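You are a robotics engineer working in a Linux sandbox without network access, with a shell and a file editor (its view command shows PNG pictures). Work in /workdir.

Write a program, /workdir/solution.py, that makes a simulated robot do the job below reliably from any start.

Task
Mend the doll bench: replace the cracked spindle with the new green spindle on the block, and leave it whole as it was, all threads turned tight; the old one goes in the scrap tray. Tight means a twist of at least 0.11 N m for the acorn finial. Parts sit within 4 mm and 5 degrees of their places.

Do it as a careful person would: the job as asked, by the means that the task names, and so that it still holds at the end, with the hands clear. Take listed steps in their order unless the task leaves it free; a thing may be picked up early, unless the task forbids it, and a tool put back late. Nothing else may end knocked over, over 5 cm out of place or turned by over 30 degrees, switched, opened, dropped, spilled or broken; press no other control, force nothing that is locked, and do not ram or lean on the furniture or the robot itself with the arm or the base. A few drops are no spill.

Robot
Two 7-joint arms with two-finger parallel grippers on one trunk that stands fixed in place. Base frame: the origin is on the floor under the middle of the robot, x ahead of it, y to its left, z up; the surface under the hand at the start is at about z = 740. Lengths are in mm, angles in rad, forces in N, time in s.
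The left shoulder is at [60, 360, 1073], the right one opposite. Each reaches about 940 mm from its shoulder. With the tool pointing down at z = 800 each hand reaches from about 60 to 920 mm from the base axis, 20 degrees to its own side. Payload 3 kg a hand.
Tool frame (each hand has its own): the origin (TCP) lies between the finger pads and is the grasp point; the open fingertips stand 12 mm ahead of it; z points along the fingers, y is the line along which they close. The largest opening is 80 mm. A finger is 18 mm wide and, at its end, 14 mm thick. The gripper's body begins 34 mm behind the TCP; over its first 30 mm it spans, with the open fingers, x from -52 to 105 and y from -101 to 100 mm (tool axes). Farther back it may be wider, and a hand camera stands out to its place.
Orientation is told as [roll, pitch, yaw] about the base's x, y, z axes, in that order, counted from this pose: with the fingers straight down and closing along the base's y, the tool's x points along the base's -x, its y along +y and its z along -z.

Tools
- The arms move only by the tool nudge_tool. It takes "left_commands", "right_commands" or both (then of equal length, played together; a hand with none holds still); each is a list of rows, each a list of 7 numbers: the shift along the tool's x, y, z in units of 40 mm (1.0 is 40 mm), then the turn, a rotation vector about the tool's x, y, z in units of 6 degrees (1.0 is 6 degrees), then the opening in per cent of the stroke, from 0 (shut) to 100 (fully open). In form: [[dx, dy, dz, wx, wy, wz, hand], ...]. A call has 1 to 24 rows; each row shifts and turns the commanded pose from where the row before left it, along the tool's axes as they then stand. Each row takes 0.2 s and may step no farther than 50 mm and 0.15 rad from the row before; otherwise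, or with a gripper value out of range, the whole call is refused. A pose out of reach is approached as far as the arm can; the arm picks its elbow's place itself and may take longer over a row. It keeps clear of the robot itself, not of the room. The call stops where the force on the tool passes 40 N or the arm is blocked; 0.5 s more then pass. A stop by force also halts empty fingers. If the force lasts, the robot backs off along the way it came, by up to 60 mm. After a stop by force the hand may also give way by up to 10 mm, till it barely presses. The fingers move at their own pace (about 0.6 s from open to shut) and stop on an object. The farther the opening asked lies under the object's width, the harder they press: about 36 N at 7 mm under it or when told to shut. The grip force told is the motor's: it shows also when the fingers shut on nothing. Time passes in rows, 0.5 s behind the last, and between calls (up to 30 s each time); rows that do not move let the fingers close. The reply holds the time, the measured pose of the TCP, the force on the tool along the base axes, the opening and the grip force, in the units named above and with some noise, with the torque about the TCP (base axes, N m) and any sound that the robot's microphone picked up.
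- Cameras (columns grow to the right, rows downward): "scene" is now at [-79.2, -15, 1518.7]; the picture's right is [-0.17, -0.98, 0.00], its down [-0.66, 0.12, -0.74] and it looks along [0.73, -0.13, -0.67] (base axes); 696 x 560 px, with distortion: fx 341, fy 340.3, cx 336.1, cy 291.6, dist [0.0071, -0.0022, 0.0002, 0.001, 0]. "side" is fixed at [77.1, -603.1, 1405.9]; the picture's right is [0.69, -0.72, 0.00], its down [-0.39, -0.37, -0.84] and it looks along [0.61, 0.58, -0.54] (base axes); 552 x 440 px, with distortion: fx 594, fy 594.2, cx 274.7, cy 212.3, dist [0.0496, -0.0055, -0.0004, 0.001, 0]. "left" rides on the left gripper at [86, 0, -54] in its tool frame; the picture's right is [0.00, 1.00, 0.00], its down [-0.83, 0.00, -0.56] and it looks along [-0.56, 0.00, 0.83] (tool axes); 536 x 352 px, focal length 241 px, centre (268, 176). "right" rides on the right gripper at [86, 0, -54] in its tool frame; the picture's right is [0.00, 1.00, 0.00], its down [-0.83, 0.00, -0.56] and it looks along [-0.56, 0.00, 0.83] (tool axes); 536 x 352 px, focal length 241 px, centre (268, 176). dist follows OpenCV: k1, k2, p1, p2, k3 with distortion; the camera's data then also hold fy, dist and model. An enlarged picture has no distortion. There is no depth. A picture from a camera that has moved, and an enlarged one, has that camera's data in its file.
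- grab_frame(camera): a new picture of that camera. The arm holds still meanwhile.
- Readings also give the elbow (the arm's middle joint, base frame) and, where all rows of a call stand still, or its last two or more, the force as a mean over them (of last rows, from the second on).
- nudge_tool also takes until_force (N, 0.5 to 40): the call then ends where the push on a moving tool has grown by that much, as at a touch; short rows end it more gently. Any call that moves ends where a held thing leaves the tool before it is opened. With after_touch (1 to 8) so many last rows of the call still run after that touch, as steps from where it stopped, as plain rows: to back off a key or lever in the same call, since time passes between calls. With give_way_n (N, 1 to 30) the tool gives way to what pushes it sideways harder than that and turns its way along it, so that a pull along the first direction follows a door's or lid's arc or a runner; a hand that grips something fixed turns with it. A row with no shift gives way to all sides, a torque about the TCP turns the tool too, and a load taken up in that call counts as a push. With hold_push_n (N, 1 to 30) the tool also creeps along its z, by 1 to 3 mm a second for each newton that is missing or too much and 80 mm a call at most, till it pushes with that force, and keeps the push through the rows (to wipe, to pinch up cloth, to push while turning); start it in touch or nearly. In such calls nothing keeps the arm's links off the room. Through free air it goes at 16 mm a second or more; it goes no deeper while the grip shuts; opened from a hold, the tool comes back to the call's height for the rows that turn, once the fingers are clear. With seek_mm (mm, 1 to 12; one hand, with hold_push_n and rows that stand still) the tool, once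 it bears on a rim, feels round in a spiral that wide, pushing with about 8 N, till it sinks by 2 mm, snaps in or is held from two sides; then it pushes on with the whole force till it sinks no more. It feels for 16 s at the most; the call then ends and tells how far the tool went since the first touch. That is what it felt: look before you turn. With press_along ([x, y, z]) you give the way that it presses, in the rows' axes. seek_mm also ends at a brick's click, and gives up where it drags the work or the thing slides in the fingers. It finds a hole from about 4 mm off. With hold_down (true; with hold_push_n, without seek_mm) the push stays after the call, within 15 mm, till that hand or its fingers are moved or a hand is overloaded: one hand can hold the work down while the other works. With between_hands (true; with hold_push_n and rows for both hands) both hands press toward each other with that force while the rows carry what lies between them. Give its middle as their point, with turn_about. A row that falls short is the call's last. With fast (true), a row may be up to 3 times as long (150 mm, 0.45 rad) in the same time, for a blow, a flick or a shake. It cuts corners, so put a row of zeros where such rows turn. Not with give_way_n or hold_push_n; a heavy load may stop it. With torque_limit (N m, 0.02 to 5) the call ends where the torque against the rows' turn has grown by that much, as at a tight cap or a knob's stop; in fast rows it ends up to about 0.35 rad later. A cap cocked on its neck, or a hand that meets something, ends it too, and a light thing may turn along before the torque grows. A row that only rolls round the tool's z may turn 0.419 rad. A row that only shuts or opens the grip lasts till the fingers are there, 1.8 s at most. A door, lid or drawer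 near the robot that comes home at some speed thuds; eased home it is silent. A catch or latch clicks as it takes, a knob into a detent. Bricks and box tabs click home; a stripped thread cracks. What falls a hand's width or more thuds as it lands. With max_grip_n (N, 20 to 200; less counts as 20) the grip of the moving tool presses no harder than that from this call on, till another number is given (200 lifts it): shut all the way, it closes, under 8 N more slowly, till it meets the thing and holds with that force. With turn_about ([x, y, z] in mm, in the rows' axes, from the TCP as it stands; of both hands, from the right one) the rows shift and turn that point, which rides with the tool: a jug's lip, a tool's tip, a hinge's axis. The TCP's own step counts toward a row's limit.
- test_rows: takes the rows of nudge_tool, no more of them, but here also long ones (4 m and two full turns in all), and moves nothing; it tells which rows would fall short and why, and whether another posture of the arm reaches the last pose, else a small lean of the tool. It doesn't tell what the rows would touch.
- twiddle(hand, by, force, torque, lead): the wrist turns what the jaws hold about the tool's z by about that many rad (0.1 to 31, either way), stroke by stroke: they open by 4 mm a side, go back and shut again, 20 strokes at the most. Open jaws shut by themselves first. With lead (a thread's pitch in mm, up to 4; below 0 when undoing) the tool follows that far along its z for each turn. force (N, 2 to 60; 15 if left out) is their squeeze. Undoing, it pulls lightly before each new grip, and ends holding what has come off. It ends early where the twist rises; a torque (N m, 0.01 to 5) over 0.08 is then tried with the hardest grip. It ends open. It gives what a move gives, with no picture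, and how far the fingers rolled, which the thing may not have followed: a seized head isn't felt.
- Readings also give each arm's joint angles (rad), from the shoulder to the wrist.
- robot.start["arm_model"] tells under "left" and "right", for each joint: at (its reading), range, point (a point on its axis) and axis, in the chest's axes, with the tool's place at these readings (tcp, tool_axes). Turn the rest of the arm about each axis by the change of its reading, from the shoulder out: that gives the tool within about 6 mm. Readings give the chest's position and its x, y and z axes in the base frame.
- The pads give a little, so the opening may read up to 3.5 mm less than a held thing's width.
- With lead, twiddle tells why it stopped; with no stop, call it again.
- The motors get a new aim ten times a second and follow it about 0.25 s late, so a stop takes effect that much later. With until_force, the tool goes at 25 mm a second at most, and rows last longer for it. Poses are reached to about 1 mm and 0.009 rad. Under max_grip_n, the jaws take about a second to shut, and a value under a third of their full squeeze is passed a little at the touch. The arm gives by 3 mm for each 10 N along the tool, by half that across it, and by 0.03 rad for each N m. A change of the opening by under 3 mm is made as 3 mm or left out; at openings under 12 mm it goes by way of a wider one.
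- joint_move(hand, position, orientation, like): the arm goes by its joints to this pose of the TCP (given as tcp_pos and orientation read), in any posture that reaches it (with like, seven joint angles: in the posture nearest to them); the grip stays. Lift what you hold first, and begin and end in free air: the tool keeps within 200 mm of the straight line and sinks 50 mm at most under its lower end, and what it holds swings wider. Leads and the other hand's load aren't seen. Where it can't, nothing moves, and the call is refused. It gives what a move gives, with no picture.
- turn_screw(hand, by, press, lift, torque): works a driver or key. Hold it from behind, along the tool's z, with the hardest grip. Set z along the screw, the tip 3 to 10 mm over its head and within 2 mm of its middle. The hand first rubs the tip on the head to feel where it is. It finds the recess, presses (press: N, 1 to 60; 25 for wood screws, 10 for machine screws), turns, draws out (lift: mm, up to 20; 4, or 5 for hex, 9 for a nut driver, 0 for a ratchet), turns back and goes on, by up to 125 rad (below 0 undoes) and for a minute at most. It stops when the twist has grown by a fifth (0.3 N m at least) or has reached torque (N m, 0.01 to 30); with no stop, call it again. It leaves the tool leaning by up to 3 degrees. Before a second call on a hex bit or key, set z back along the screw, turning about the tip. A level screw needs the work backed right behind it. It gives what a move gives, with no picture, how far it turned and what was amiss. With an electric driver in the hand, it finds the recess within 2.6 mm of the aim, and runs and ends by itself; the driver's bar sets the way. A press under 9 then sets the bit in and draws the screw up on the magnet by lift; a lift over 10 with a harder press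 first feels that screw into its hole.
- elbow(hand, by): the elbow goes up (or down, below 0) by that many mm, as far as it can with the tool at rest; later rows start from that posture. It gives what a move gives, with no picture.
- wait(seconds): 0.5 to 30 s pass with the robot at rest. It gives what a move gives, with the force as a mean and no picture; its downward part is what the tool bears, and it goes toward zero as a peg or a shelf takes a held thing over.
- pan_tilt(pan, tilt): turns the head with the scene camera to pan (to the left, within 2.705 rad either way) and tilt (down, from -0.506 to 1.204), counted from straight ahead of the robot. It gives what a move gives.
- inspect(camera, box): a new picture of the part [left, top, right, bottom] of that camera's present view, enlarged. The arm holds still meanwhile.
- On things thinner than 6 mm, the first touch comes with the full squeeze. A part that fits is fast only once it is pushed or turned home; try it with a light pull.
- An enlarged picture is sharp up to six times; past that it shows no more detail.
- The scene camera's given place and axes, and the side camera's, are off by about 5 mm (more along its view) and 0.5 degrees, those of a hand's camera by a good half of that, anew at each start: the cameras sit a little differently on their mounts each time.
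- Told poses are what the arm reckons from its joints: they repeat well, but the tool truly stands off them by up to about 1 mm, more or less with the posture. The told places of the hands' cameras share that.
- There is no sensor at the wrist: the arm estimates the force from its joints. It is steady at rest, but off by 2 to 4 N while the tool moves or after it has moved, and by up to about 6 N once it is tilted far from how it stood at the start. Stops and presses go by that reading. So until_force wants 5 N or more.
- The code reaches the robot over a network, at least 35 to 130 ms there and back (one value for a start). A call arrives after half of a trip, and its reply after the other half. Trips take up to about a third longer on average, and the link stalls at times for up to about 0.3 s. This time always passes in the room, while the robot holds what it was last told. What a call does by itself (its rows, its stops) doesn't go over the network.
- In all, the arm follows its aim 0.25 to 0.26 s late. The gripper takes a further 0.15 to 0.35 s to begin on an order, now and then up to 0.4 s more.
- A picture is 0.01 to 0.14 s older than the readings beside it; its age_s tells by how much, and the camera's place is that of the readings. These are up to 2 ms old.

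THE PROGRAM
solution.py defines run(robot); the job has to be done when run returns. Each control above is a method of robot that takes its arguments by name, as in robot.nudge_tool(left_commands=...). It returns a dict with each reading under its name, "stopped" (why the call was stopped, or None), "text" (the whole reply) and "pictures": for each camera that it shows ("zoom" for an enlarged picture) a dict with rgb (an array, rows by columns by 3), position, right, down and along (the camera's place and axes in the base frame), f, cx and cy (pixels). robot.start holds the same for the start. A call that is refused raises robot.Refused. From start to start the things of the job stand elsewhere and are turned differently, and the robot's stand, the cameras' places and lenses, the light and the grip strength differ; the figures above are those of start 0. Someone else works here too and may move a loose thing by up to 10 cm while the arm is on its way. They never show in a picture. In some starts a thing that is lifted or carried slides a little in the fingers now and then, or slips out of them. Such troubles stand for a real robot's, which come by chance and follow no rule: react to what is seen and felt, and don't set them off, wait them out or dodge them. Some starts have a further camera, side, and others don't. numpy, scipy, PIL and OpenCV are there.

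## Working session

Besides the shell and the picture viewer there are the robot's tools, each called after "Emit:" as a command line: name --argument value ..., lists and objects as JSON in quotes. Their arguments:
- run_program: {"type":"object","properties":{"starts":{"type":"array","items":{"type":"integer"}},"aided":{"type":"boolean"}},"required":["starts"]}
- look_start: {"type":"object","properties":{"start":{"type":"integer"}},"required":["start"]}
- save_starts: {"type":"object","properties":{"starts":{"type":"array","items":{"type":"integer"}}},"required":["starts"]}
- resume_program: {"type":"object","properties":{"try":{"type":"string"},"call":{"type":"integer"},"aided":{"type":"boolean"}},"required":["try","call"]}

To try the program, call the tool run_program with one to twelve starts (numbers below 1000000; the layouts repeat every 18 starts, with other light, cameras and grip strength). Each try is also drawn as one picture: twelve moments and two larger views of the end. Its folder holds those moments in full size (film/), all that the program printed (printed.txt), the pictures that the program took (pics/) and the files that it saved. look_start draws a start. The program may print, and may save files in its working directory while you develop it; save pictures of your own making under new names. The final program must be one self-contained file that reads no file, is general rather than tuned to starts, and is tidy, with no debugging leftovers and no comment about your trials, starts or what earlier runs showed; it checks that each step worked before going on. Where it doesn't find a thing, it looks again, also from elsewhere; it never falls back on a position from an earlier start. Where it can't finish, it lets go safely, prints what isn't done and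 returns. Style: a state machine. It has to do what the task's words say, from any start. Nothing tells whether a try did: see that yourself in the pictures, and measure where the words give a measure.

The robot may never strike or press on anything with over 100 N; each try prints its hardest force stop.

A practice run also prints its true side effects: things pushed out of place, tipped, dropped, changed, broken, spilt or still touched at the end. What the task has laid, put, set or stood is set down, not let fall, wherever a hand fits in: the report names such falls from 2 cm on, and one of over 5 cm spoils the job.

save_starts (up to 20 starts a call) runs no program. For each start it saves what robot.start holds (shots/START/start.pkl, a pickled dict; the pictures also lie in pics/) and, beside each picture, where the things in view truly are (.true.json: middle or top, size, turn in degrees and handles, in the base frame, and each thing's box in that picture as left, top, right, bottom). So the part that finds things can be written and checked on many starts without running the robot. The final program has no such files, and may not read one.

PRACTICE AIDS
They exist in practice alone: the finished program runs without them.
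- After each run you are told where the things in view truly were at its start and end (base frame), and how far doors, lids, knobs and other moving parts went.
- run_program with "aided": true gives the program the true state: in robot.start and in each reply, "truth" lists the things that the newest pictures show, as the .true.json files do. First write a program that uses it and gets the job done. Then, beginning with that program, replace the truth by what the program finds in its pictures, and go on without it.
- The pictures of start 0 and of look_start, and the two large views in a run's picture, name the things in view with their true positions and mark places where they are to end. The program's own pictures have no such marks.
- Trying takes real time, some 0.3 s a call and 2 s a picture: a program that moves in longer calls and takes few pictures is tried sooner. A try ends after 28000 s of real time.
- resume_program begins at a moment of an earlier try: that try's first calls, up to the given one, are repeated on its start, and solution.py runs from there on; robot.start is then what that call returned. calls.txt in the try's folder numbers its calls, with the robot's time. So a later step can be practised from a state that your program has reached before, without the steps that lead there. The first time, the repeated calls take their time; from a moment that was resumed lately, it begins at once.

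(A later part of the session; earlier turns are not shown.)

```bash
cd /workdir && cat dev/src/p3_arms.py dev/src/p4_hand.py dev/src/p5_room.py
```

```text
# ---------------------------------------------------------------------------------- arms

HAND_BALLS = np.array(      # x, y, z and radius, in the tool frame
    [(0, y, z, 23) for y in np.linspace(-81, 81, 7) for z in (-55, -90)]
    + [(-35, 0, -64, 23), (88, 0, -65, 22), (58, 0, -85, 15), (35, 0, -100, 15),
       (0, 0, -135, 52), (0, 0, -165, 70), (0, 0, -215, 52), (0, 0, -265, 52)], float)


def tool_pose(place, yaw, tilt=0.0):
    """Fingers down; at yaw 0 the camera looks along x. A tilt lifts the camera's side."""
    return pose(place) @ turn("z", yaw) @ turn("y", np.pi + tilt)


def yaw_of(tool):
    return heading(tool[:3, 1]) - np.pi / 2


def tilt_of(tool):
    return float(np.arctan2(-tool[:3, 2] @ level(yaw_of(tool)), -tool[2, 2]))


def raised(where, height):
    return pose(UP * height) @ where


def at_height(where, z):
    return raised(where, z - where[2, 3])


def finger_balls(width):
    return np.array([(0, side * (width / 2 + y), z, radius) for side in (-1, 1)
                     for y, z, radius in ((7, 4, 8), (10, -10, 10), (15, -24, 12))])


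class Arm:
    """One arm's kinematics, and balls that stand for its body."""

    def __init__(self, model, chest):
        self.at, self.limits = np.array(model["at"]), np.array(model["range"])
        self.points = apply(chest, model["point"])
        self.axes = np.array(model["axis"]) @ chest[:3, :3].T
        self.axes /= np.linalg.norm(self.axes, axis=1, keepdims=True)
        self.tool = chest @ pose(model["tcp"], np.array(model["tool_axes"]).T)
        self.shoulder = self.points[0]
        self.sign = np.sign(self.axes[0, 2])

    def middle_yaw(self, place):
        """The yaw of a hand over this place whose last joint is in the middle of its range."""
        return heading(place - self.shoulder) - self.sign * self.limits[6].mean()

    def unwound_yaw(self, tool):
        middle = self.middle_yaw(tool[:3, 3])
        return middle + wrapped(yaw_of(tool) - middle)

    def chain(self, joints):
        """For each row of joint angles: the joints' points and axes, and the tool's pose."""
        moved = np.tile(np.eye(4), (len(joints), 1, 1))
        points, axes = np.zeros((2, len(joints), 7, 3))
        for i, (point, axis) in enumerate(zip(self.points, self.axes)):
            points[:, i] = moved[:, :3, :3] @ point + moved[:, :3, 3]
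            axes[:, i] = moved[:, :3, :3] @ axis
            step = np.tile(np.eye(4), (len(joints), 1, 1))
            step[:, :3, :3] = Rotation.from_rotvec(np.outer(joints[:, i] - self.at[i], axis)).as_matrix()
            step[:, :3, 3] = point - step[:, :3, :3] @ point
            moved = moved @ step
        return points, axes, moved @ self.tool

    def solve(self, goals):
        """Elbow-up joint angles for the goals, and how far they are from limits and stretching."""
        joints = np.tile([0, 0.3, 0, 1.8, 0, 0.8, 0], (len(goals), 1))
        joints[:, 0] = [self.sign * heading(goal[:3, 3] - self.shoulder) for goal in goals]
        joints[:, 6] = [joints[i, 0] - self.sign * yaw_of(goal) for i, goal in enumerate(goals)]
        for _ in range(14):
            points, axes, tools = self.chain(joints)
            turning = Rotation.from_matrix(goals[:, :3, :3] @ tools[:, :3, :3].transpose(0, 2, 1))
            error = np.hstack([(goals - tools)[:, :3, 3] / 400, turning.as_rotvec()])
            rates = np.concatenate([np.cross(axes, tools[:, None, :3, 3] - points) / 400, axes], 2)
            rates[:, 2] = 0
            step = np.linalg.solve(rates @ rates.transpose(0, 2, 1) + 1e-3 * np.eye(7),
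                                   rates @ error[..., None])[..., 0]
            joints += step * np.minimum(1, 0.5 / (abs(step).max(1, keepdims=True) + 1e-9))
        middle = self.limits[6].mean()
        joints[:, 6] = middle + wrapped(joints[:, 6] - middle)
        slack = np.minimum(joints - self.limits[:, 0], self.limits[:, 1] - joints)
        elbow_bend = joints[:, 3] - 0.6
        wrist_bend = joints[:, 5] - np.where(abs(joints[:, 4]) > 0.3, 0.15, -0.17)
        slack = np.column_stack([slack, elbow_bend, wrist_bend]).min(1)
        return joints, np.where(np.linalg.norm(error, axis=1) < 0.005, slack, -1.0)

    def balls(self, joints, tools, extra):
        """Middles and radii of the forearm's and hand's balls, and of extra ones on the tool."""
        points, axes, _ = self.chain(joints)
        elbow, wrist, across = points[:, 3], points[:, 5], axes[:, 5]
        forearm = [(0, 0, 58), (0, 78, 58), (0, -78, 58), (0.25, 70, 50), (0.25, -70, 50),
                   (0.5, 0, 80), (0.75, 0, 75), (1, 0, 90)]
        middles = [wrist + share * (elbow - wrist) + aside * across for share, aside, _ in forearm]
        hand = np.vstack([HAND_BALLS, extra])
        on_tool = hand[:, :3] @ tools[:, :3, :3].transpose(0, 2, 1) + tools[:, None, :3, 3]
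        return (np.concatenate([np.stack(middles, 1), on_tool], 1),
                np.concatenate([[radius for *_, radius in forearm], hand[:, 3]]))

    def between(self, start, goal, step, angle_step):
        """Poses after the start up to the goal, turning the way the last joint allows.

        A hand that tilts far turns while it is upright, so its wrist is never stretched.
        """
        first, last = (np.array([self.unwound_yaw(end), tilt_of(end)]) for end in (start, goal))
        via = first
        if abs(last[1] - first[1]) > 28 * DEG:
            upright, tilted = sorted((first, last), key=lambda end: abs(end[1]))
            middle = self.middle_yaw((start + goal)[:3, 3] / 2)
            via = (np.clip(tilted[0], middle - 2.5, middle + 2.5), upright[1])
        turned = np.cumsum([0, *np.linalg.norm(np.diff([first, via, last], axis=0), axis=1) + 1e-9])
        count = int(max(np.linalg.norm((goal - start)[:3, 3]) / step, turned[2] / angle_step)) + 1
        return [tool_pose(start[:3, 3] + share * (goal - start)[:3, 3],
                          *(np.interp(share * turned[2], turned, angles)
                            for angles in zip(first, via, last)))
                for share in np.arange(1, count) / count] + [goal]


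# --------------------------------------------------------------------------------- hands

RATED_GRIP = 36.0
PAD_MIDDLE = np.array([0.0, 0.0, 3.5])


class Setback(Exception):
    """A step went wrong in a way that a fresh look and another try may mend."""


class Hand:
    """One arm with its gripper and camera. It is moved on from the pose it was last told."""

    def __init__(self, robot, name, readings):
        self.robot, self.name, self.readings = robot, name, readings
        chest = pose(readings["chest position"], np.array(readings["chest axes"]).T)
        self.arm = Arm(readings["arm_model"][name], chest)
        self.side = np.sign(self.arm.shoulder[1])
        self.camera = Camera(name, readings["pictures"][name], self.pose)
        self.aim = self.pose
        self.opening = min(self.width, 80.0)
        self.hardest = RATED_GRIP
        self.load = None        # the part held,
        self.grip = None        # and its pose in the tool frame

    def read(self, key):
        return np.array(self.readings[f"{self.name}_{key}"], float)

    @property
    def pose(self):
        axes = Rotation.from_euler("xyz", self.read("orientation")).as_matrix()
        return pose(self.read("tcp_pos"), axes * (-1, 1, -1))

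    @property
    def width(self):
        return float(self.read("gripper_width"))

    def call(self, control, /, **arguments):
        reply = getattr(self.robot, control)(**arguments)
        self.readings.update(reply)
        return reply

    def play(self, steps, **options):
        """One row for each (pose, opening); returns why the rows were stopped, if they were."""
        for first in range(0, len(steps), 24):
            rows = []
            for goal, self.opening in steps[first:first + 24]:
                step = np.linalg.inv(self.aim) @ goal
                turning = Rotation.from_matrix(step[:3, :3]).as_rotvec(degrees=True)
                rows.append(np.round([*step[:3, 3] / 40, *turning / 6, self.opening / 0.8], 7).tolist())
                self.aim = goal
            reply = self.call("nudge_tool", **{f"{self.name}_commands": rows}, **options)
            stop = reply["stopped"] or ("out of reach" if "out of reach" in reply["text"] else None)
            if stop or "hold_push_n" in options:
                self.aim = self.pose
            if stop:
                return stop
        return None

    def follow(self, path, opening=None, **options):
        opening = self.opening if opening is None else opening
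        return self.play([(where, opening) for where in path + path[-1:]], **options)

    def reach(self, goal, step=20.0, **options):
        """A straight move that may end at a touch."""
        return self.follow(self.arm.between(self.aim, goal, step, step * 0.006), **options)

    def go(self, path, opening=None):
        """A move through free air, which has to arrive."""
        stop = self.follow(path, opening)
        shift, angle = gap(self.pose, path[-1])
        if not stop and (shift > 1.3 or angle > 0.013):
            self.aim = self.pose
            stop = self.reach(path[-1], 10)
        if stop:
            raise Setback(f"the {self.name} hand was stopped: {stop}")

    def move(self, goal, step=20.0, opening=None):
        self.go(self.arm.between(self.aim, goal, step, min(step * 0.006, 0.14)), opening)

    def open(self, width):
        self.play([(self.aim, width)])

    def shut(self, force=None):
        """Grips with about this force, or else as hard as it can."""
        limit = force * RATED_GRIP / self.hardest if force else 200
        self.play([(self.aim, 0.0)] * 2, max_grip_n=limit)
        if not force:
            self.hardest = max(float(self.read("finger_force")), 20.0)

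    def roll(self, start, angle):
        """Poses from the start on that turn the hand about its own line, anticlockwise from above."""
        count = int(abs(angle) / 0.41) + 1
        return [start @ turn("z", -angle * i / count) for i in range(1, count + 1)]

    def push(self, force, **options):
        """Presses straight down with this force."""
        along = [float(x) for x in -self.aim[2, :3]]
        return self.play([(self.aim, self.opening)] * 3, hold_push_n=force, press_along=along, **options)

    def sink(self, goal, force):
        """Goes down in short steps till it is at the goal or meets this force."""
        free = self.read("wrist_force")[2]
        for where in self.arm.between(self.aim, goal, 4, 0.1):
            stop = self.follow([where])
            if stop:
                raise Setback(f"the {self.name} hand was stopped: {stop}")
            if self.read("wrist_force")[2] - free > force:
                return

    def resting_force(self):
        """The upward force on the tool, at rest."""
        self.call("wait", seconds=0.5)
        return float(self.read("wrist_force")[2])

    def balls(self, joints, tools, opening=None):
        extra = finger_balls(self.width if opening is None else opening)
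        return self.arm.balls(joints, tools, extra)

    def balls_now(self):
        middles, radii = self.balls(self.read("joint angles")[None], self.pose[None])
        return middles[0], radii


# -------------------------------------------------------------- the things and their room

class Thing:
    """Something on the table: its shape, its last known pose and the parts that it carries."""

    def __init__(self, name, shape):
        self.name, self.shape, self.pose = name, shape, None
        self.boxes, self.skin = bounds(shape), skin(shape)
        self.round = np.ptp(self.boxes[..., 0]) < 50
        self.rests = [np.eye(4)]    # the ways it can lie on the table
        self.riders = []
        self.base = None            # the thing that it rides on,
        self.rest = None            # and its pose in that thing's frame

    def members(self):
        return [self] + self.riders

    def solids(self):
        return placed(self.shape, self.pose)

    def whole(self):
        """Its shape with those of its riders."""
        return self.shape + [solid for part in self.riders for solid in placed(part.shape, part.rest)]

    def settle(self, where):
        self.pose = where
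        for part in self.riders:
            part.pose = where @ part.rest

    def distance(self, points):
        local = apply(np.linalg.inv(self.pose), points)
        squares = np.full(local.shape[:-1], np.inf)
        for low, high in self.boxes:
            outside = np.maximum(np.maximum(low - local, local - high), 0)
            squares = np.minimum(squares, np.einsum("...i,...i", outside, outside))
        return np.sqrt(squares)


class Part(Thing):
    """A piece of the bench, with its seat there and the way it is gripped."""

    def __init__(self, name, shape, seat, grip_z, width, clear):
        super().__init__(name, shape)
        self.seat = pose(seat)      # its pose in the bench's frame
        self.grip_z = grip_z        # of the grasp point above its foot
        self.width = width          # what the jaws read on it
        self.clear = clear          # the lift that frees it from the bench

    def put_on(self, base, rest=None):
        if self.base:
            self.base.riders.remove(self)
        self.base, self.rest = base, rest
        if base:
            base.riders.append(self)
            self.pose = None if base.pose is None else base.pose @ rest

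    def grasps(self):
        """Tool poses on the upright part, in its own frame."""
        return [tool_pose(UP * self.grip_z, a * DEG) for a in range(0, 360, 10 if self.round else 180)]

    def awkward_grasps(self):
        """Tilted and off-centre ones, good enough to fetch the part out of a tight spot."""
        xs = [0] if self.round else range(-75, 76, 25)
        return [tool_pose((x, 0, self.grip_z + 0.08 * abs(tilt)), yaw * DEG, tilt * DEG)
                for x in xs for tilt in (-25, -12, 0, 15, 30, 42)
                for yaw in range(0, 360, 15 if self.round else 180)]


class Room:
    """Tells how much clearance poses of a hand leave, and finds ways between them."""

    def __init__(self, hands, things):
        self.hands, self.things, self.map = hands, things, None

    def standing(self, skip=()):
        held = [hand.load for hand in self.hands]
        return [t for t in self.things if t.pose is not None and t not in held and t not in skip]

    def solids(self, skip=()):
        return [solid for thing in self.standing(skip) for solid in thing.solids()]

    def distance(self, points, skip=()):
        result = self.map.distance(points) if self.map else np.full(points.shape[:-1], 500.0)
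        for thing in self.standing(skip):
            result = np.minimum(result, thing.distance(points))
        return result

    def clearance(self, hand, goals, opening=None, touch=(), skip=(), slack=0.12, alone=False,
                  laden=True):
        """For each goal the least gap to anything; far below 0 where it is out of easy reach.

        Fingers and load may meet the things in touch; those in skip count for nothing.
        """
        goals = np.array(goals)
        joints, slacks = hand.arm.solve(goals)
        middles, radii = hand.balls(joints, goals, opening)
        body, fingers = slice(0, -6), slice(-6, None)
        gaps = [self.distance(middles[:, body], skip) - radii[body],
                middles[:, body, 2] - radii[body] - TABLE_Z + 5,
                self.distance(middles[:, fingers], [*skip, *touch]) - radii[fingers]]
        if hand.load and laden:
            points = apply(hand.grip, hand.load.skin) @ goals[:, :3, :3].transpose(0, 2, 1)
            points += goals[:, None, :3, 3]
            gaps.append(self.distance(points, [*skip, *touch]))
            middles = np.concatenate([middles, points[:, ::3]], 1)
            radii = np.concatenate([radii, np.zeros(points[:, ::3].shape[1])])
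        for other in self.hands:
            if other is not hand and not alone:
                gaps += [np.linalg.norm(middles - middle, axis=2) - radii - radius
                         for middle, radius in zip(*other.balls_now())]
        return np.where(slacks > slack, np.hstack(gaps).min(1), 100 * slacks - 200)

    def access(self, hand, goals, **options):
        """The room that the hand has at each goal and on its way down to it."""
        return np.minimum(self.clearance(hand, goals, **options),
                          self.clearance(hand, [raised(goal, 40) for goal in goals], **options))

    def by_room(self, hand, goals, costs=0, **options):
        """The indices of the goals with room, those with much of it and little turning first."""
        room = self.access(hand, goals, **options)
        if room.max() < -2:
            raise Setback(f"the {hand.name} hand has no room at {goals[0][:3, 3].round()}")
        now = hand.arm.unwound_yaw(hand.aim)
        turning = np.array([abs(hand.arm.unwound_yaw(goal) - now) for goal in goals])
        order = np.argsort(1.5 * turning + costs - np.minimum(room, 25))
        return order[room[order] >= -2]

    def way(self, hand, goal, opening=None):
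        """The corners of the shortest clear way, straight or level at some height, or None."""
        start = hand.aim
        low, high = sorted((start[2, 3], goal[2, 3]))
        heights = [high, low] + [z for z in np.arange(low + 30, 1200, 40) if z < high]
        heights += list(np.arange(high + 30, 1200, 40))
        ways = [[start, goal]]
        ways += [[start, at_height(start, z), at_height(goal, z), goal] for z in heights]
        best, most = None, -20
        for way in ways:
            path = sum((hand.arm.between(a, b, 15, 0.15) for a, b in zip(way, way[1:])), [start])
            room = self.clearance(hand, path, opening, slack=0.03)
            wanted = np.full(len(room), 22.0)
            for end, spot in ((0, start), (-1, goal)):
                away = np.linalg.norm((np.array(path) - spot)[:, :2, 3], axis=1)
                wanted = np.minimum(wanted, room[end] - 3 + 0.5 * away)
            lack = (room - wanted).min()
            if lack > most:
                best, most = way, lack
            if lack >= 0:
                break
        return best

    def travel(self, hand, goal, opening=None):
        way, path = self.way(hand, goal, opening), []
        if way is None:
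            raise Setback(f"the {hand.name} hand has no clear way to {goal[:3, 3].round()}")
        for a, b in zip(way, way[1:]):
            if max(gap(a, b)) > 0.01 or b is goal:
                path += path[-1:] + hand.arm.between(a, b, 42, 0.14)
        hand.go(path, opening)
```

```bash
cd /workdir && cat dev/src/p6_scene.py dev/src/p7_plans.py
```

```text
# ----------------------------------------------------------------------------- the scene

FOUND = 0.5             # the share of an outline that has to be seen to believe a fit
ALL_SPOTS = np.mgrid[330:1050:6, -750:750:6].reshape(2, -1).T.astype(float)
BENCH_MIDDLE = np.array([0.0, -32.5, 0.0])
LYING = pose((SPINDLE_LENGTH / 2, 0, 6)) @ turn("y", -np.pi / 2)    # the foot points along x


def footing(where):
    """The level pose on the table under this one."""
    return pose((*where[:2, 3], TABLE_Z)) @ turn("z", heading(where[:3, 1]) - np.pi / 2)


class Scene(Room):
    """The things of the job, found in pictures and followed from there on."""

    def __init__(self, hands, head_camera):
        self.head_camera = head_camera
        self.bench = Thing("bench", FRAME)
        self.tray = Thing("tray", TRAY)
        self.stand = Thing("block", STAND)
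        self.spindles = [Part("spindle", SPINDLE, (x, 0, SPINDLE_Z), SPINDLE_GRIP_Z, 10.8, 22)
                         for x in SPINDLE_XS]
        self.new = Part("new spindle", SPINDLE, (0, 0, SPINDLE_Z), SPINDLE_GRIP_Z, 10.8, 22)
        self.rail = Part("rail", RAIL, (0, 0, RAIL_Z), 14, 21.0, 48)
        self.crest = Part("crest board", CREST, (0, 0, CREST_Z), 20, 17.0, 36)
        self.finials = [Part("finial", ACORN, (x, 0, ACORN_Z), 16, 23.0, 20) for x in POST_XS]
        self.cracked = None
        for part in (*self.spindles, self.rail, self.crest, *self.finials):
            part.put_on(self.bench, part.seat)
        self.new.put_on(self.stand, IN_STAND)
        super().__init__(hands, [*self.bench.members(), self.tray, self.stand, self.new])

    def look(self, hand=None, at=None):
        """A view from a hand's camera or the head's, enlarged if there are points to look at."""
        camera = hand.camera if hand else self.head_camera
        call = (hand or self.hands[0]).call
        if at is None:
            picture = call("grab_frame", camera=camera.name)["pictures"][camera.name]
        else:
            picture = call("inspect", camera=camera.name, box=camera.box(at, hand.pose))["pictures"]["zoom"]
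        return self.view_of(camera, picture, hand)

    def view_of(self, camera, picture, hand):
        fingers = placed(finger_solids(hand.width), hand.pose) if hand else []
        balls = [ball for other in self.hands if other is not hand for ball in zip(*other.balls_now())]
        return View(camera, picture, fingers, balls)

    def look_at_back(self, hand):
        corners = itertools.product((-125, 125), (-15, 15), (55, 265))
        return self.look(hand, apply(self.bench.pose, list(corners)))

    def background(self, thing):
        """The solids of all that isn't this thing or on it, held parts too."""
        held = [solid for hand in self.hands if hand.load not in (None, thing)
                for solid in placed(hand.load.shape, hand.pose @ hand.grip)]
        around = [self.tray] * (thing is self.cracked)
        return self.solids(thing.members() + around) + held

    def track(self, thing, views, reach=20, calibrate=()):
        """Fits a thing near where it was; tells whether it is there."""
        foot = footing(thing.pose)
        rest = np.linalg.inv(foot) @ thing.pose
        play = ROUND_ON_TABLE if thing.round and rest[2, 2] > 0.9 else ON_TABLE
        errors = [camera.error for camera in calibrate]
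        result = fit(placed(thing.whole(), rest), foot, views, play, self.background(thing),
                     reach, calibrate)
        needed = FOUND if gap(foot, result.pose)[0] > 4 else 0.6 * FOUND
        if result.support < needed or result.count < 15:
            for camera, error in zip(calibrate, errors):
                camera.error = error
            return False
        thing.settle(footing(result.pose) @ rest)
        return True

    def search(self, thing, views, radius=np.inf):
        """Looks for a thing all over the table, or this far round where it was."""
        spots = ALL_SPOTS
        if thing.pose is not None:
            spots = spots[np.linalg.norm(spots - thing.pose[:2, 3], axis=1) < radius]
        result = find(thing.whole(), thing.rests, views, spots, self.background(thing), 6)
        if result.support > 0.4:
            thing.settle(result.pose)
        return result.support > 0.4

    def locate(self, thing, views, radius):
        """Finds a thing, with what it stands on, up to this far from where it was."""
        carrier = self.stand if thing.base is self.stand else thing
        before = carrier.pose
        if self.search(carrier, views, radius) and self.track(thing, views):
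            return True
        carrier.settle(before)
        return False

    def refind(self, thing, hand):
        """Sees from this hand where a thing is now; tells how far it has moved."""
        before = thing.pose
        view = self.look(hand)
        if hand.load:
            self.check_grip(hand, view)
        if not (self.track(thing, [view]) or self.locate(thing, [view], 130)):
            raise Setback(f"the {thing.name} isn't where it was")
        shift, angle = gap(before, thing.pose)
        return shift + 100 * angle

    def check_grip(self, hand, view):
        """Follows the held part where the view shows that it has slid between the fingers."""
        part = hand.load
        if abs(hand.width - part.width) > 4:
            raise Setback(f"the {part.name} is no longer held")
        own = view.camera is hand.camera
        play = (0 if own else 3, 0.7 * own, 3, 0, 0.1 * (part not in self.finials), 0)
        result = fit(placed(part.shape, hand.grip), hand.pose, [view], play, self.background(part))
        slide = np.linalg.inv(hand.pose) @ result.pose
        foot = apply(hand.grip, part.skin[part.skin[:, 2] < 5])
        shift = np.linalg.norm(apply(slide, foot) - foot, axis=1).max()
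        if result.support > FOUND and result.count >= 20 and shift > (4.0 if own else 0.4):
            hand.grip = slide @ hand.grip

    def on_bench(self, part, view):
        """The pose, in the bench's frame, in which the view shows a part on or over its seat."""
        perches = [(0, 0), (6, 0)] + [(12, pitch) for pitch in (-0.1, 0, 0.1)] * (not part.round)
        best = Fit(None, 0.6, 0)
        for lift, pitch in perches:
            start = self.bench.pose @ raised(part.seat, lift) @ turn("y", pitch)
            result = fit(part.shape, start, [view], (1, 0.3, 8, 0, 0.1, 0), self.background(part), 20)
            if result.count >= 40 and result.support > best.support + 0.03:
                best = result
        if best.pose is None:
            return None
        rest = np.linalg.inv(self.bench.pose) @ best.pose
        return at_height(rest, max(rest[2, 3], part.seat[2, 3]))

    def crack_marks(self, view):
        """For each spindle, the share of its near side that isn't green."""
        marks = []
        for spindle in self.spindles:
            facing = heading(view.pose[:3, 3] - spindle.pose[:3, 3])
            points = [spindle.pose[:3, 3] + 5.5 * level(facing + a) + UP * z
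                      for a in np.linspace(-0.7, 0.7, 9) for z in np.linspace(46, 78, 33)]
            marks.append(np.mean(1 - view.lookup(view.match[GREEN], view.project(points), 1)))
        return np.array(marks)


# --------------------------------------------------------------------------------- plans

HOLD_TILT = -64 * DEG
HANGING = np.linalg.inv(tool_pose(UP * SPINDLE_GRIP_Z, 0))     # the grip on a pulled spindle
LYING_GRASPS = [np.linalg.inv(LYING) @ tool_pose((-28, 0, 13 + 0.1 * tilt), yaw, tilt * DEG)
                for yaw in (0, np.pi) for tilt in (0, 14, 26)]
Laying = namedtuple("Laying", "spindle arc")    # its pose when laid, and the tool's way there


def moved(points, poses):
    """The points as each of the poses places them."""
    return np.asarray(points, float) @ poses[:, :3, :3].transpose(0, 2, 1) + poses[:, None, :3, 3]


def hold_poses(bench, spot):
    """The holder's way onto this spot of the seat: back and high, back, over it, on it."""
    x, y = spot
    return [bench @ tool_pose((x, y, SEAT_Z + z), np.pi / 2, HOLD_TILT)
            for y, z in ((-140, 130), (-100, 30), (y, 30), (y, 15.5))]


def layings(middle, grip):
    """The ways to lay a spindle down from this grip, with its middle over that pose.

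    One that hangs is stood on its foot and tipped over; it then turns about the fingertips.
    """
    spindle = middle @ LYING
    if abs(grip[2, 2]) < 0.7:
        return [Laying(spindle, [spindle @ np.linalg.inv(grip)])]
    length = grip[2, 3] - 10.5
    tips = [(SPINDLE_LENGTH / 2 - length * np.sin(lean), 0, length * np.cos(lean) + 4 * np.sin(lean))
            for lean in np.linspace(27, 77, 11) * DEG]
    return [Laying(spindle, [middle @ tool_pose(tip, np.pi * (side > 0), side * tilt) @ pose(-10 * UP)
                             for tip, tilt in zip(tips, np.linspace(27, last_tilt, 11) * DEG)])
            for side, last_tilt in ((1, 27), (1, 14), (1, 0), (-1, 0))]


class Planner:
    """Chooses where the bench, the parts and the hands go."""

    def __init__(self, scene, worker, holder):
        self.scene, self.worker, self.holder = scene, worker, holder
        self.thread_spot = (-30 * holder.side, -60)     # leaves room round both finials

    @property
    def pull_spot(self):
        x = self.scene.cracked.seat[0, 3]
        return x - 17 * np.sign(x), -27

    def on_holders_side(self, poses):
        return (np.linalg.inv(self.scene.bench.pose) @ poses)[..., 1, 3] < -60

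    def lookout(self, side, distance, height):
        """A clear pose of the worker whose camera sees the bench from that side, or None."""
        bench = self.scene.bench.pose
        yaw = heading(bench[:3, 0]) + side + np.pi
        place = bench[:3, 3] - distance * level(yaw) + UP * height
        homeward = level(heading(self.worker.arm.shoulder - place))
        goals = [tool_pose(place + homeward * back, yaw) for back in range(0, 121, 20)]
        room = self.scene.clearance(self.worker, goals, 60, slack=0.25)
        return next((goal for goal, free in zip(goals, room) if free > 20), None)

    def watch_pose(self):
        """A pose of the holder whose camera faces the bench's back."""
        bench = self.scene.bench.pose
        goals = [bench @ turn("z", a * DEG) @ tool_pose((0, -215, 250), np.pi / 2, -42 * DEG)
                 for a in (0, 10, -10, 20, -20)]
        room = self.scene.clearance(self.holder, goals, 80, slack=0.25, alone=True)
        return goals[int(np.argmax(np.minimum(room, 25)))]

    def bench_way(self, goal):
        """Poses of the bench on the clearest of a few ways to the goal, and the room it leaves."""
        scene, bench = self.scene, self.scene.bench
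        start, end = (np.array([*apply(where, BENCH_MIDDLE), heading(where[:3, 0])])
                      for where in (bench.pose, goal))
        end[3] = start[3] + wrapped(end[3] - start[3])
        points = skin(bench.whole())
        best, most = None, -np.inf
        for shifted, turned in ((0.5, 0.5), (1, 0), (0, 1), (0.5, 0), (1, 0.5)):
            via = start + (end - start) * (shifted, shifted, 0, turned)
            way = [bench.pose]
            for a, b in ((start, via), (via, end)):
                count = int(max(np.linalg.norm(b[:3] - a[:3]) / 14, abs(b[3] - a[3]) / 0.08)) + 1
                way += [pose(row[:3]) @ turn("z", row[3]) @ pose(-BENCH_MIDDLE)
                        for row in np.linspace(a, b, count + 1)[1:]]
            swept = moved(points, np.array(way))
            room = np.minimum(scene.distance(swept, bench.members()).min(1),
                              scene.map.inland(swept[:, points[:, 2] < 5]).min(1))
            room = room.min() + max(0, 15 - room[0])
            if room > most + 3:
                best, most = way, room
            if room > 25:
                break
        return best, most

    def work_pose(self):
        """The nearest pose of the bench at which both hands work with ease."""
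        scene, bench = self.scene, self.scene.bench
        now, members = bench.pose, bench.members()
        goals, costs = [], []
        for facing in (60, 70, 80, 90, 100):
            yaw = -self.holder.side * facing * DEG - np.pi / 2
            for shift in itertools.product(range(-260, 261, 20), range(-260, 261, 20), [0]):
                goals.append(pose(apply(now, BENCH_MIDDLE) + shift) @ turn("z", yaw) @ pose(-BENCH_MIDDLE))
                costs.append(np.linalg.norm(shift) + 40 * abs(wrapped(yaw - heading(now[:3, 0]))))
        goals, costs = np.array(goals), np.array(costs)

        def demand(values, least, wanted):
            nonlocal goals, costs
            costs = (costs + 200 * np.maximum(wanted - values, 0) / (wanted - least))[values > least]
            goals = goals[values > least]
            if not len(goals):
                raise Setback("there is no place to work on the bench")

        posts = [(x, 0, 250) for x in POST_XS]
        reach = np.linalg.norm((moved(posts, goals) - self.worker.arm.shoulder)[..., :2], axis=2)
        demand(np.minimum(770 - reach.max(1), reach.min(1) - 380), 0, 35)
        demand(scene.map.inland(moved(bench.skin[bench.skin[:, 2] < 5], goals)).min(1), 25, 50)
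        demand(scene.distance(moved(bench.skin, goals), members).min(1), 12, 45)
        demand(scene.map.distance(moved(posts, goals)).min(1), 110, 140)
        demand(scene.new.distance(moved([(x, 0, 100) for x in (-88, 0, 88)], goals)).min(1), 70, 150)
        for step in (hold_poses(np.eye(4), self.pull_spot)[3], *hold_poses(np.eye(4), self.thread_spot)[1::2]):
            demand(self.holder.arm.solve(goals @ step)[1], 0.3, 0.55)
            demand(scene.clearance(self.holder, goals @ step, 24, skip=members, alone=True), 5, 15)
        order = np.argsort(costs)[:60]
        goals, costs = goals[order], costs[order]
        demand(np.array([self.bench_way(goal)[1] for goal in goals]), 8, 22)
        best, least = None, np.inf
        for i in np.argsort(costs)[:12]:
            if costs[i] < least:
                bench.settle(goals[i])
                room = self.scrap_room()
                bench.settle(now)
                if costs[i] + 15 * max(0, 15 - room) < least:
                    best, least = goals[i], costs[i] + 15 * max(0, 15 - room)
        return best

    def home_pose(self, first):
        """The nearest pose to its first one that the bench can be brought to."""
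        shifts = sorted(itertools.product(range(-100, 101, 20), range(-100, 101, 20), [0]),
                        key=np.linalg.norm)
        goals = (pose(shift) @ first for shift in shifts)
        return next((goal for goal in goals if self.bench_way(goal)[1] > 4), self.scene.bench.pose)

    def bare_poses(self, near, radius):
        """Level poses, turned all ways, on bare table within this distance of a point."""
        spots = self.scene.map.spots
        spots = spots[(np.rint(spots / 10) % 2 == 0).all(1)]
        spots = spots[np.linalg.norm(spots - near[:2], axis=1) < radius]
        turns = np.array([turn("z", a * DEG) for a in range(0, 360, 30)])
        return (np.array([pose((*spot, TABLE_Z)) for spot in spots])[:, None] @ turns).reshape(-1, 4, 4)

    def parking_pose(self, hand):
        """Where to stand the held part: on bare table, near by and out of the way."""
        scene, part = self.scene, hand.load
        poses = self.bare_poses(hand.arm.shoulder, 770)
        feet = moved(part.skin[part.skin[:, 2] < 5], poses)
        inland = scene.map.inland(feet).min(1)
        poses, feet, inland = poses[inland > 30], feet[inland > 30], inland[inland > 30]
        apart = scene.distance(feet).min(1)
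        goals = poses @ np.linalg.inv(hand.grip)
        turning = abs(wrapped(np.arctan2(-goals[:, 0, 1], goals[:, 1, 1]) - yaw_of(hand.aim)))
        costs = np.linalg.norm((goals - hand.aim)[:, :2, 3], axis=1) + 25 * turning
        costs += 3 * np.maximum(90 - inland, 0) + 5 * np.maximum(45 - apart, 0)
        costs += 600 * self.on_holders_side(poses)
        costs += 2 * np.maximum(220 - scene.bench.distance(poses[:, :3, 3] + 60 * UP), 0)
        costs += 2 * np.maximum(np.linalg.norm((poses[:, :3, 3] - hand.arm.shoulder)[:, :2], axis=1) - 700, 0)
        again = poses @ tool_pose(UP * part.grip_z, yaw_of(np.linalg.inv(hand.grip)))
        order = np.argsort(np.where(apart > 22, costs, np.inf))[:np.sum(apart > 22)]
        best, least = None, np.inf
        for first in range(0, len(order), 400):
            batch = order[first:first + 400]
            if costs[batch[0]] > least:
                break
            room = np.minimum(*(scene.clearance(hand, each[batch], part.width + 17, slack=0.3, laden=False)
                                for each in (goals, again)))
            totals = np.where(room > 6, costs[batch] + 15 * np.maximum(22 - room, 0), np.inf)
            if totals.min() < least:
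                best, least = poses[batch[totals.argmin()]], totals.min()
        if best is None:
            raise Setback(f"there is no place to put down the {part.name}")
        return best

    def laying_room(self, hand, layings, alone=False, touch=()):
        return np.minimum(*(self.scene.clearance(hand, [laying.arc[end] for laying in layings], 24, touch,
                                                 [self.scene.cracked], 0.2, alone, laden=False)
                            for end in (0, -1)))

    def tray_laying(self, hand, grip, alone=False):
        """The best way to lay a spindle in the tray from this grip, and the room it leaves."""
        tray = self.scene.tray
        outline = [(54, 0, 0), (-54, 0, 0), *itertools.product((-42, -18), (-28, 28), [0])]
        options, margins = [], []
        for x, y, yaw in itertools.product((-14, 0, 14), (-14, 0, 14), range(0, 360, 20)):
            middle = pose((x, y, TRAY_FLOOR)) @ turn("z", yaw * DEG)
            margin = (TRAY_SIZE - 3 - abs(apply(middle, outline)[:, :2])).min()
            if margin > 8:
                options += layings(tray.pose @ middle, grip)
                margins += [margin] * (len(options) - len(margins))
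        room = np.minimum(self.laying_room(hand, options, alone, [tray]), 18)
        best = int(np.argmax(room + 0.4 * np.minimum(margins, 20)))
        return options[best], room[best]

    def scrap_grasps(self, hand):
        """The grasps on a lying spindle with which this hand has most room at the tray, and that room."""
        rooms = [self.tray_laying(hand, np.linalg.inv(grasp), True)[1] for grasp in LYING_GRASPS]
        return [grasp for grasp, room in zip(LYING_GRASPS, rooms) if room > max(rooms) - 5], max(rooms)

    def scrap_room(self):
        """The room that is left at the tray, less some if it takes the holder to get there."""
        room = self.tray_laying(self.worker, HANGING, alone=True)[1]
        return room if room > 11 else max(room, self.scrap_grasps(self.holder)[1] - 7)

    def handover_laying(self, giver, taker):
        """A way to lay the spindle on the table where the other hand can pick it up."""
        scene = self.scene
        middles = self.bare_poses(taker.arm.shoulder, 760)
        middles = middles[np.linalg.norm((middles[:, :3, 3] - giver.arm.shoulder)[:, :2], axis=1) < 760]
        around = moved(list(itertools.product((-55, 0, 55), (-25, 25), [5])), middles)
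        space = np.minimum(scene.map.inland(around) - 25, scene.distance(around)).min(1)
        order = np.argsort(-space)[:300]
        options = [laying for middle in middles[order] for laying in layings(middle, giver.grip)]
        space = np.repeat(space[order], len(options) // len(order))
        picks = [scene.clearance(taker, [laying.spindle @ grasp for laying in options], 30,
                                 slack=0.25, alone=True) for grasp in self.scrap_grasps(taker)[0]]
        room = np.minimum(self.laying_room(giver, options), np.max(picks, axis=0))
        if room.max() < 3:
            raise Setback("there is no place to hand the spindle over")
        return options[int(np.argmax(np.minimum(room, 14) + 0.1 * np.minimum(space, 70)))]
```

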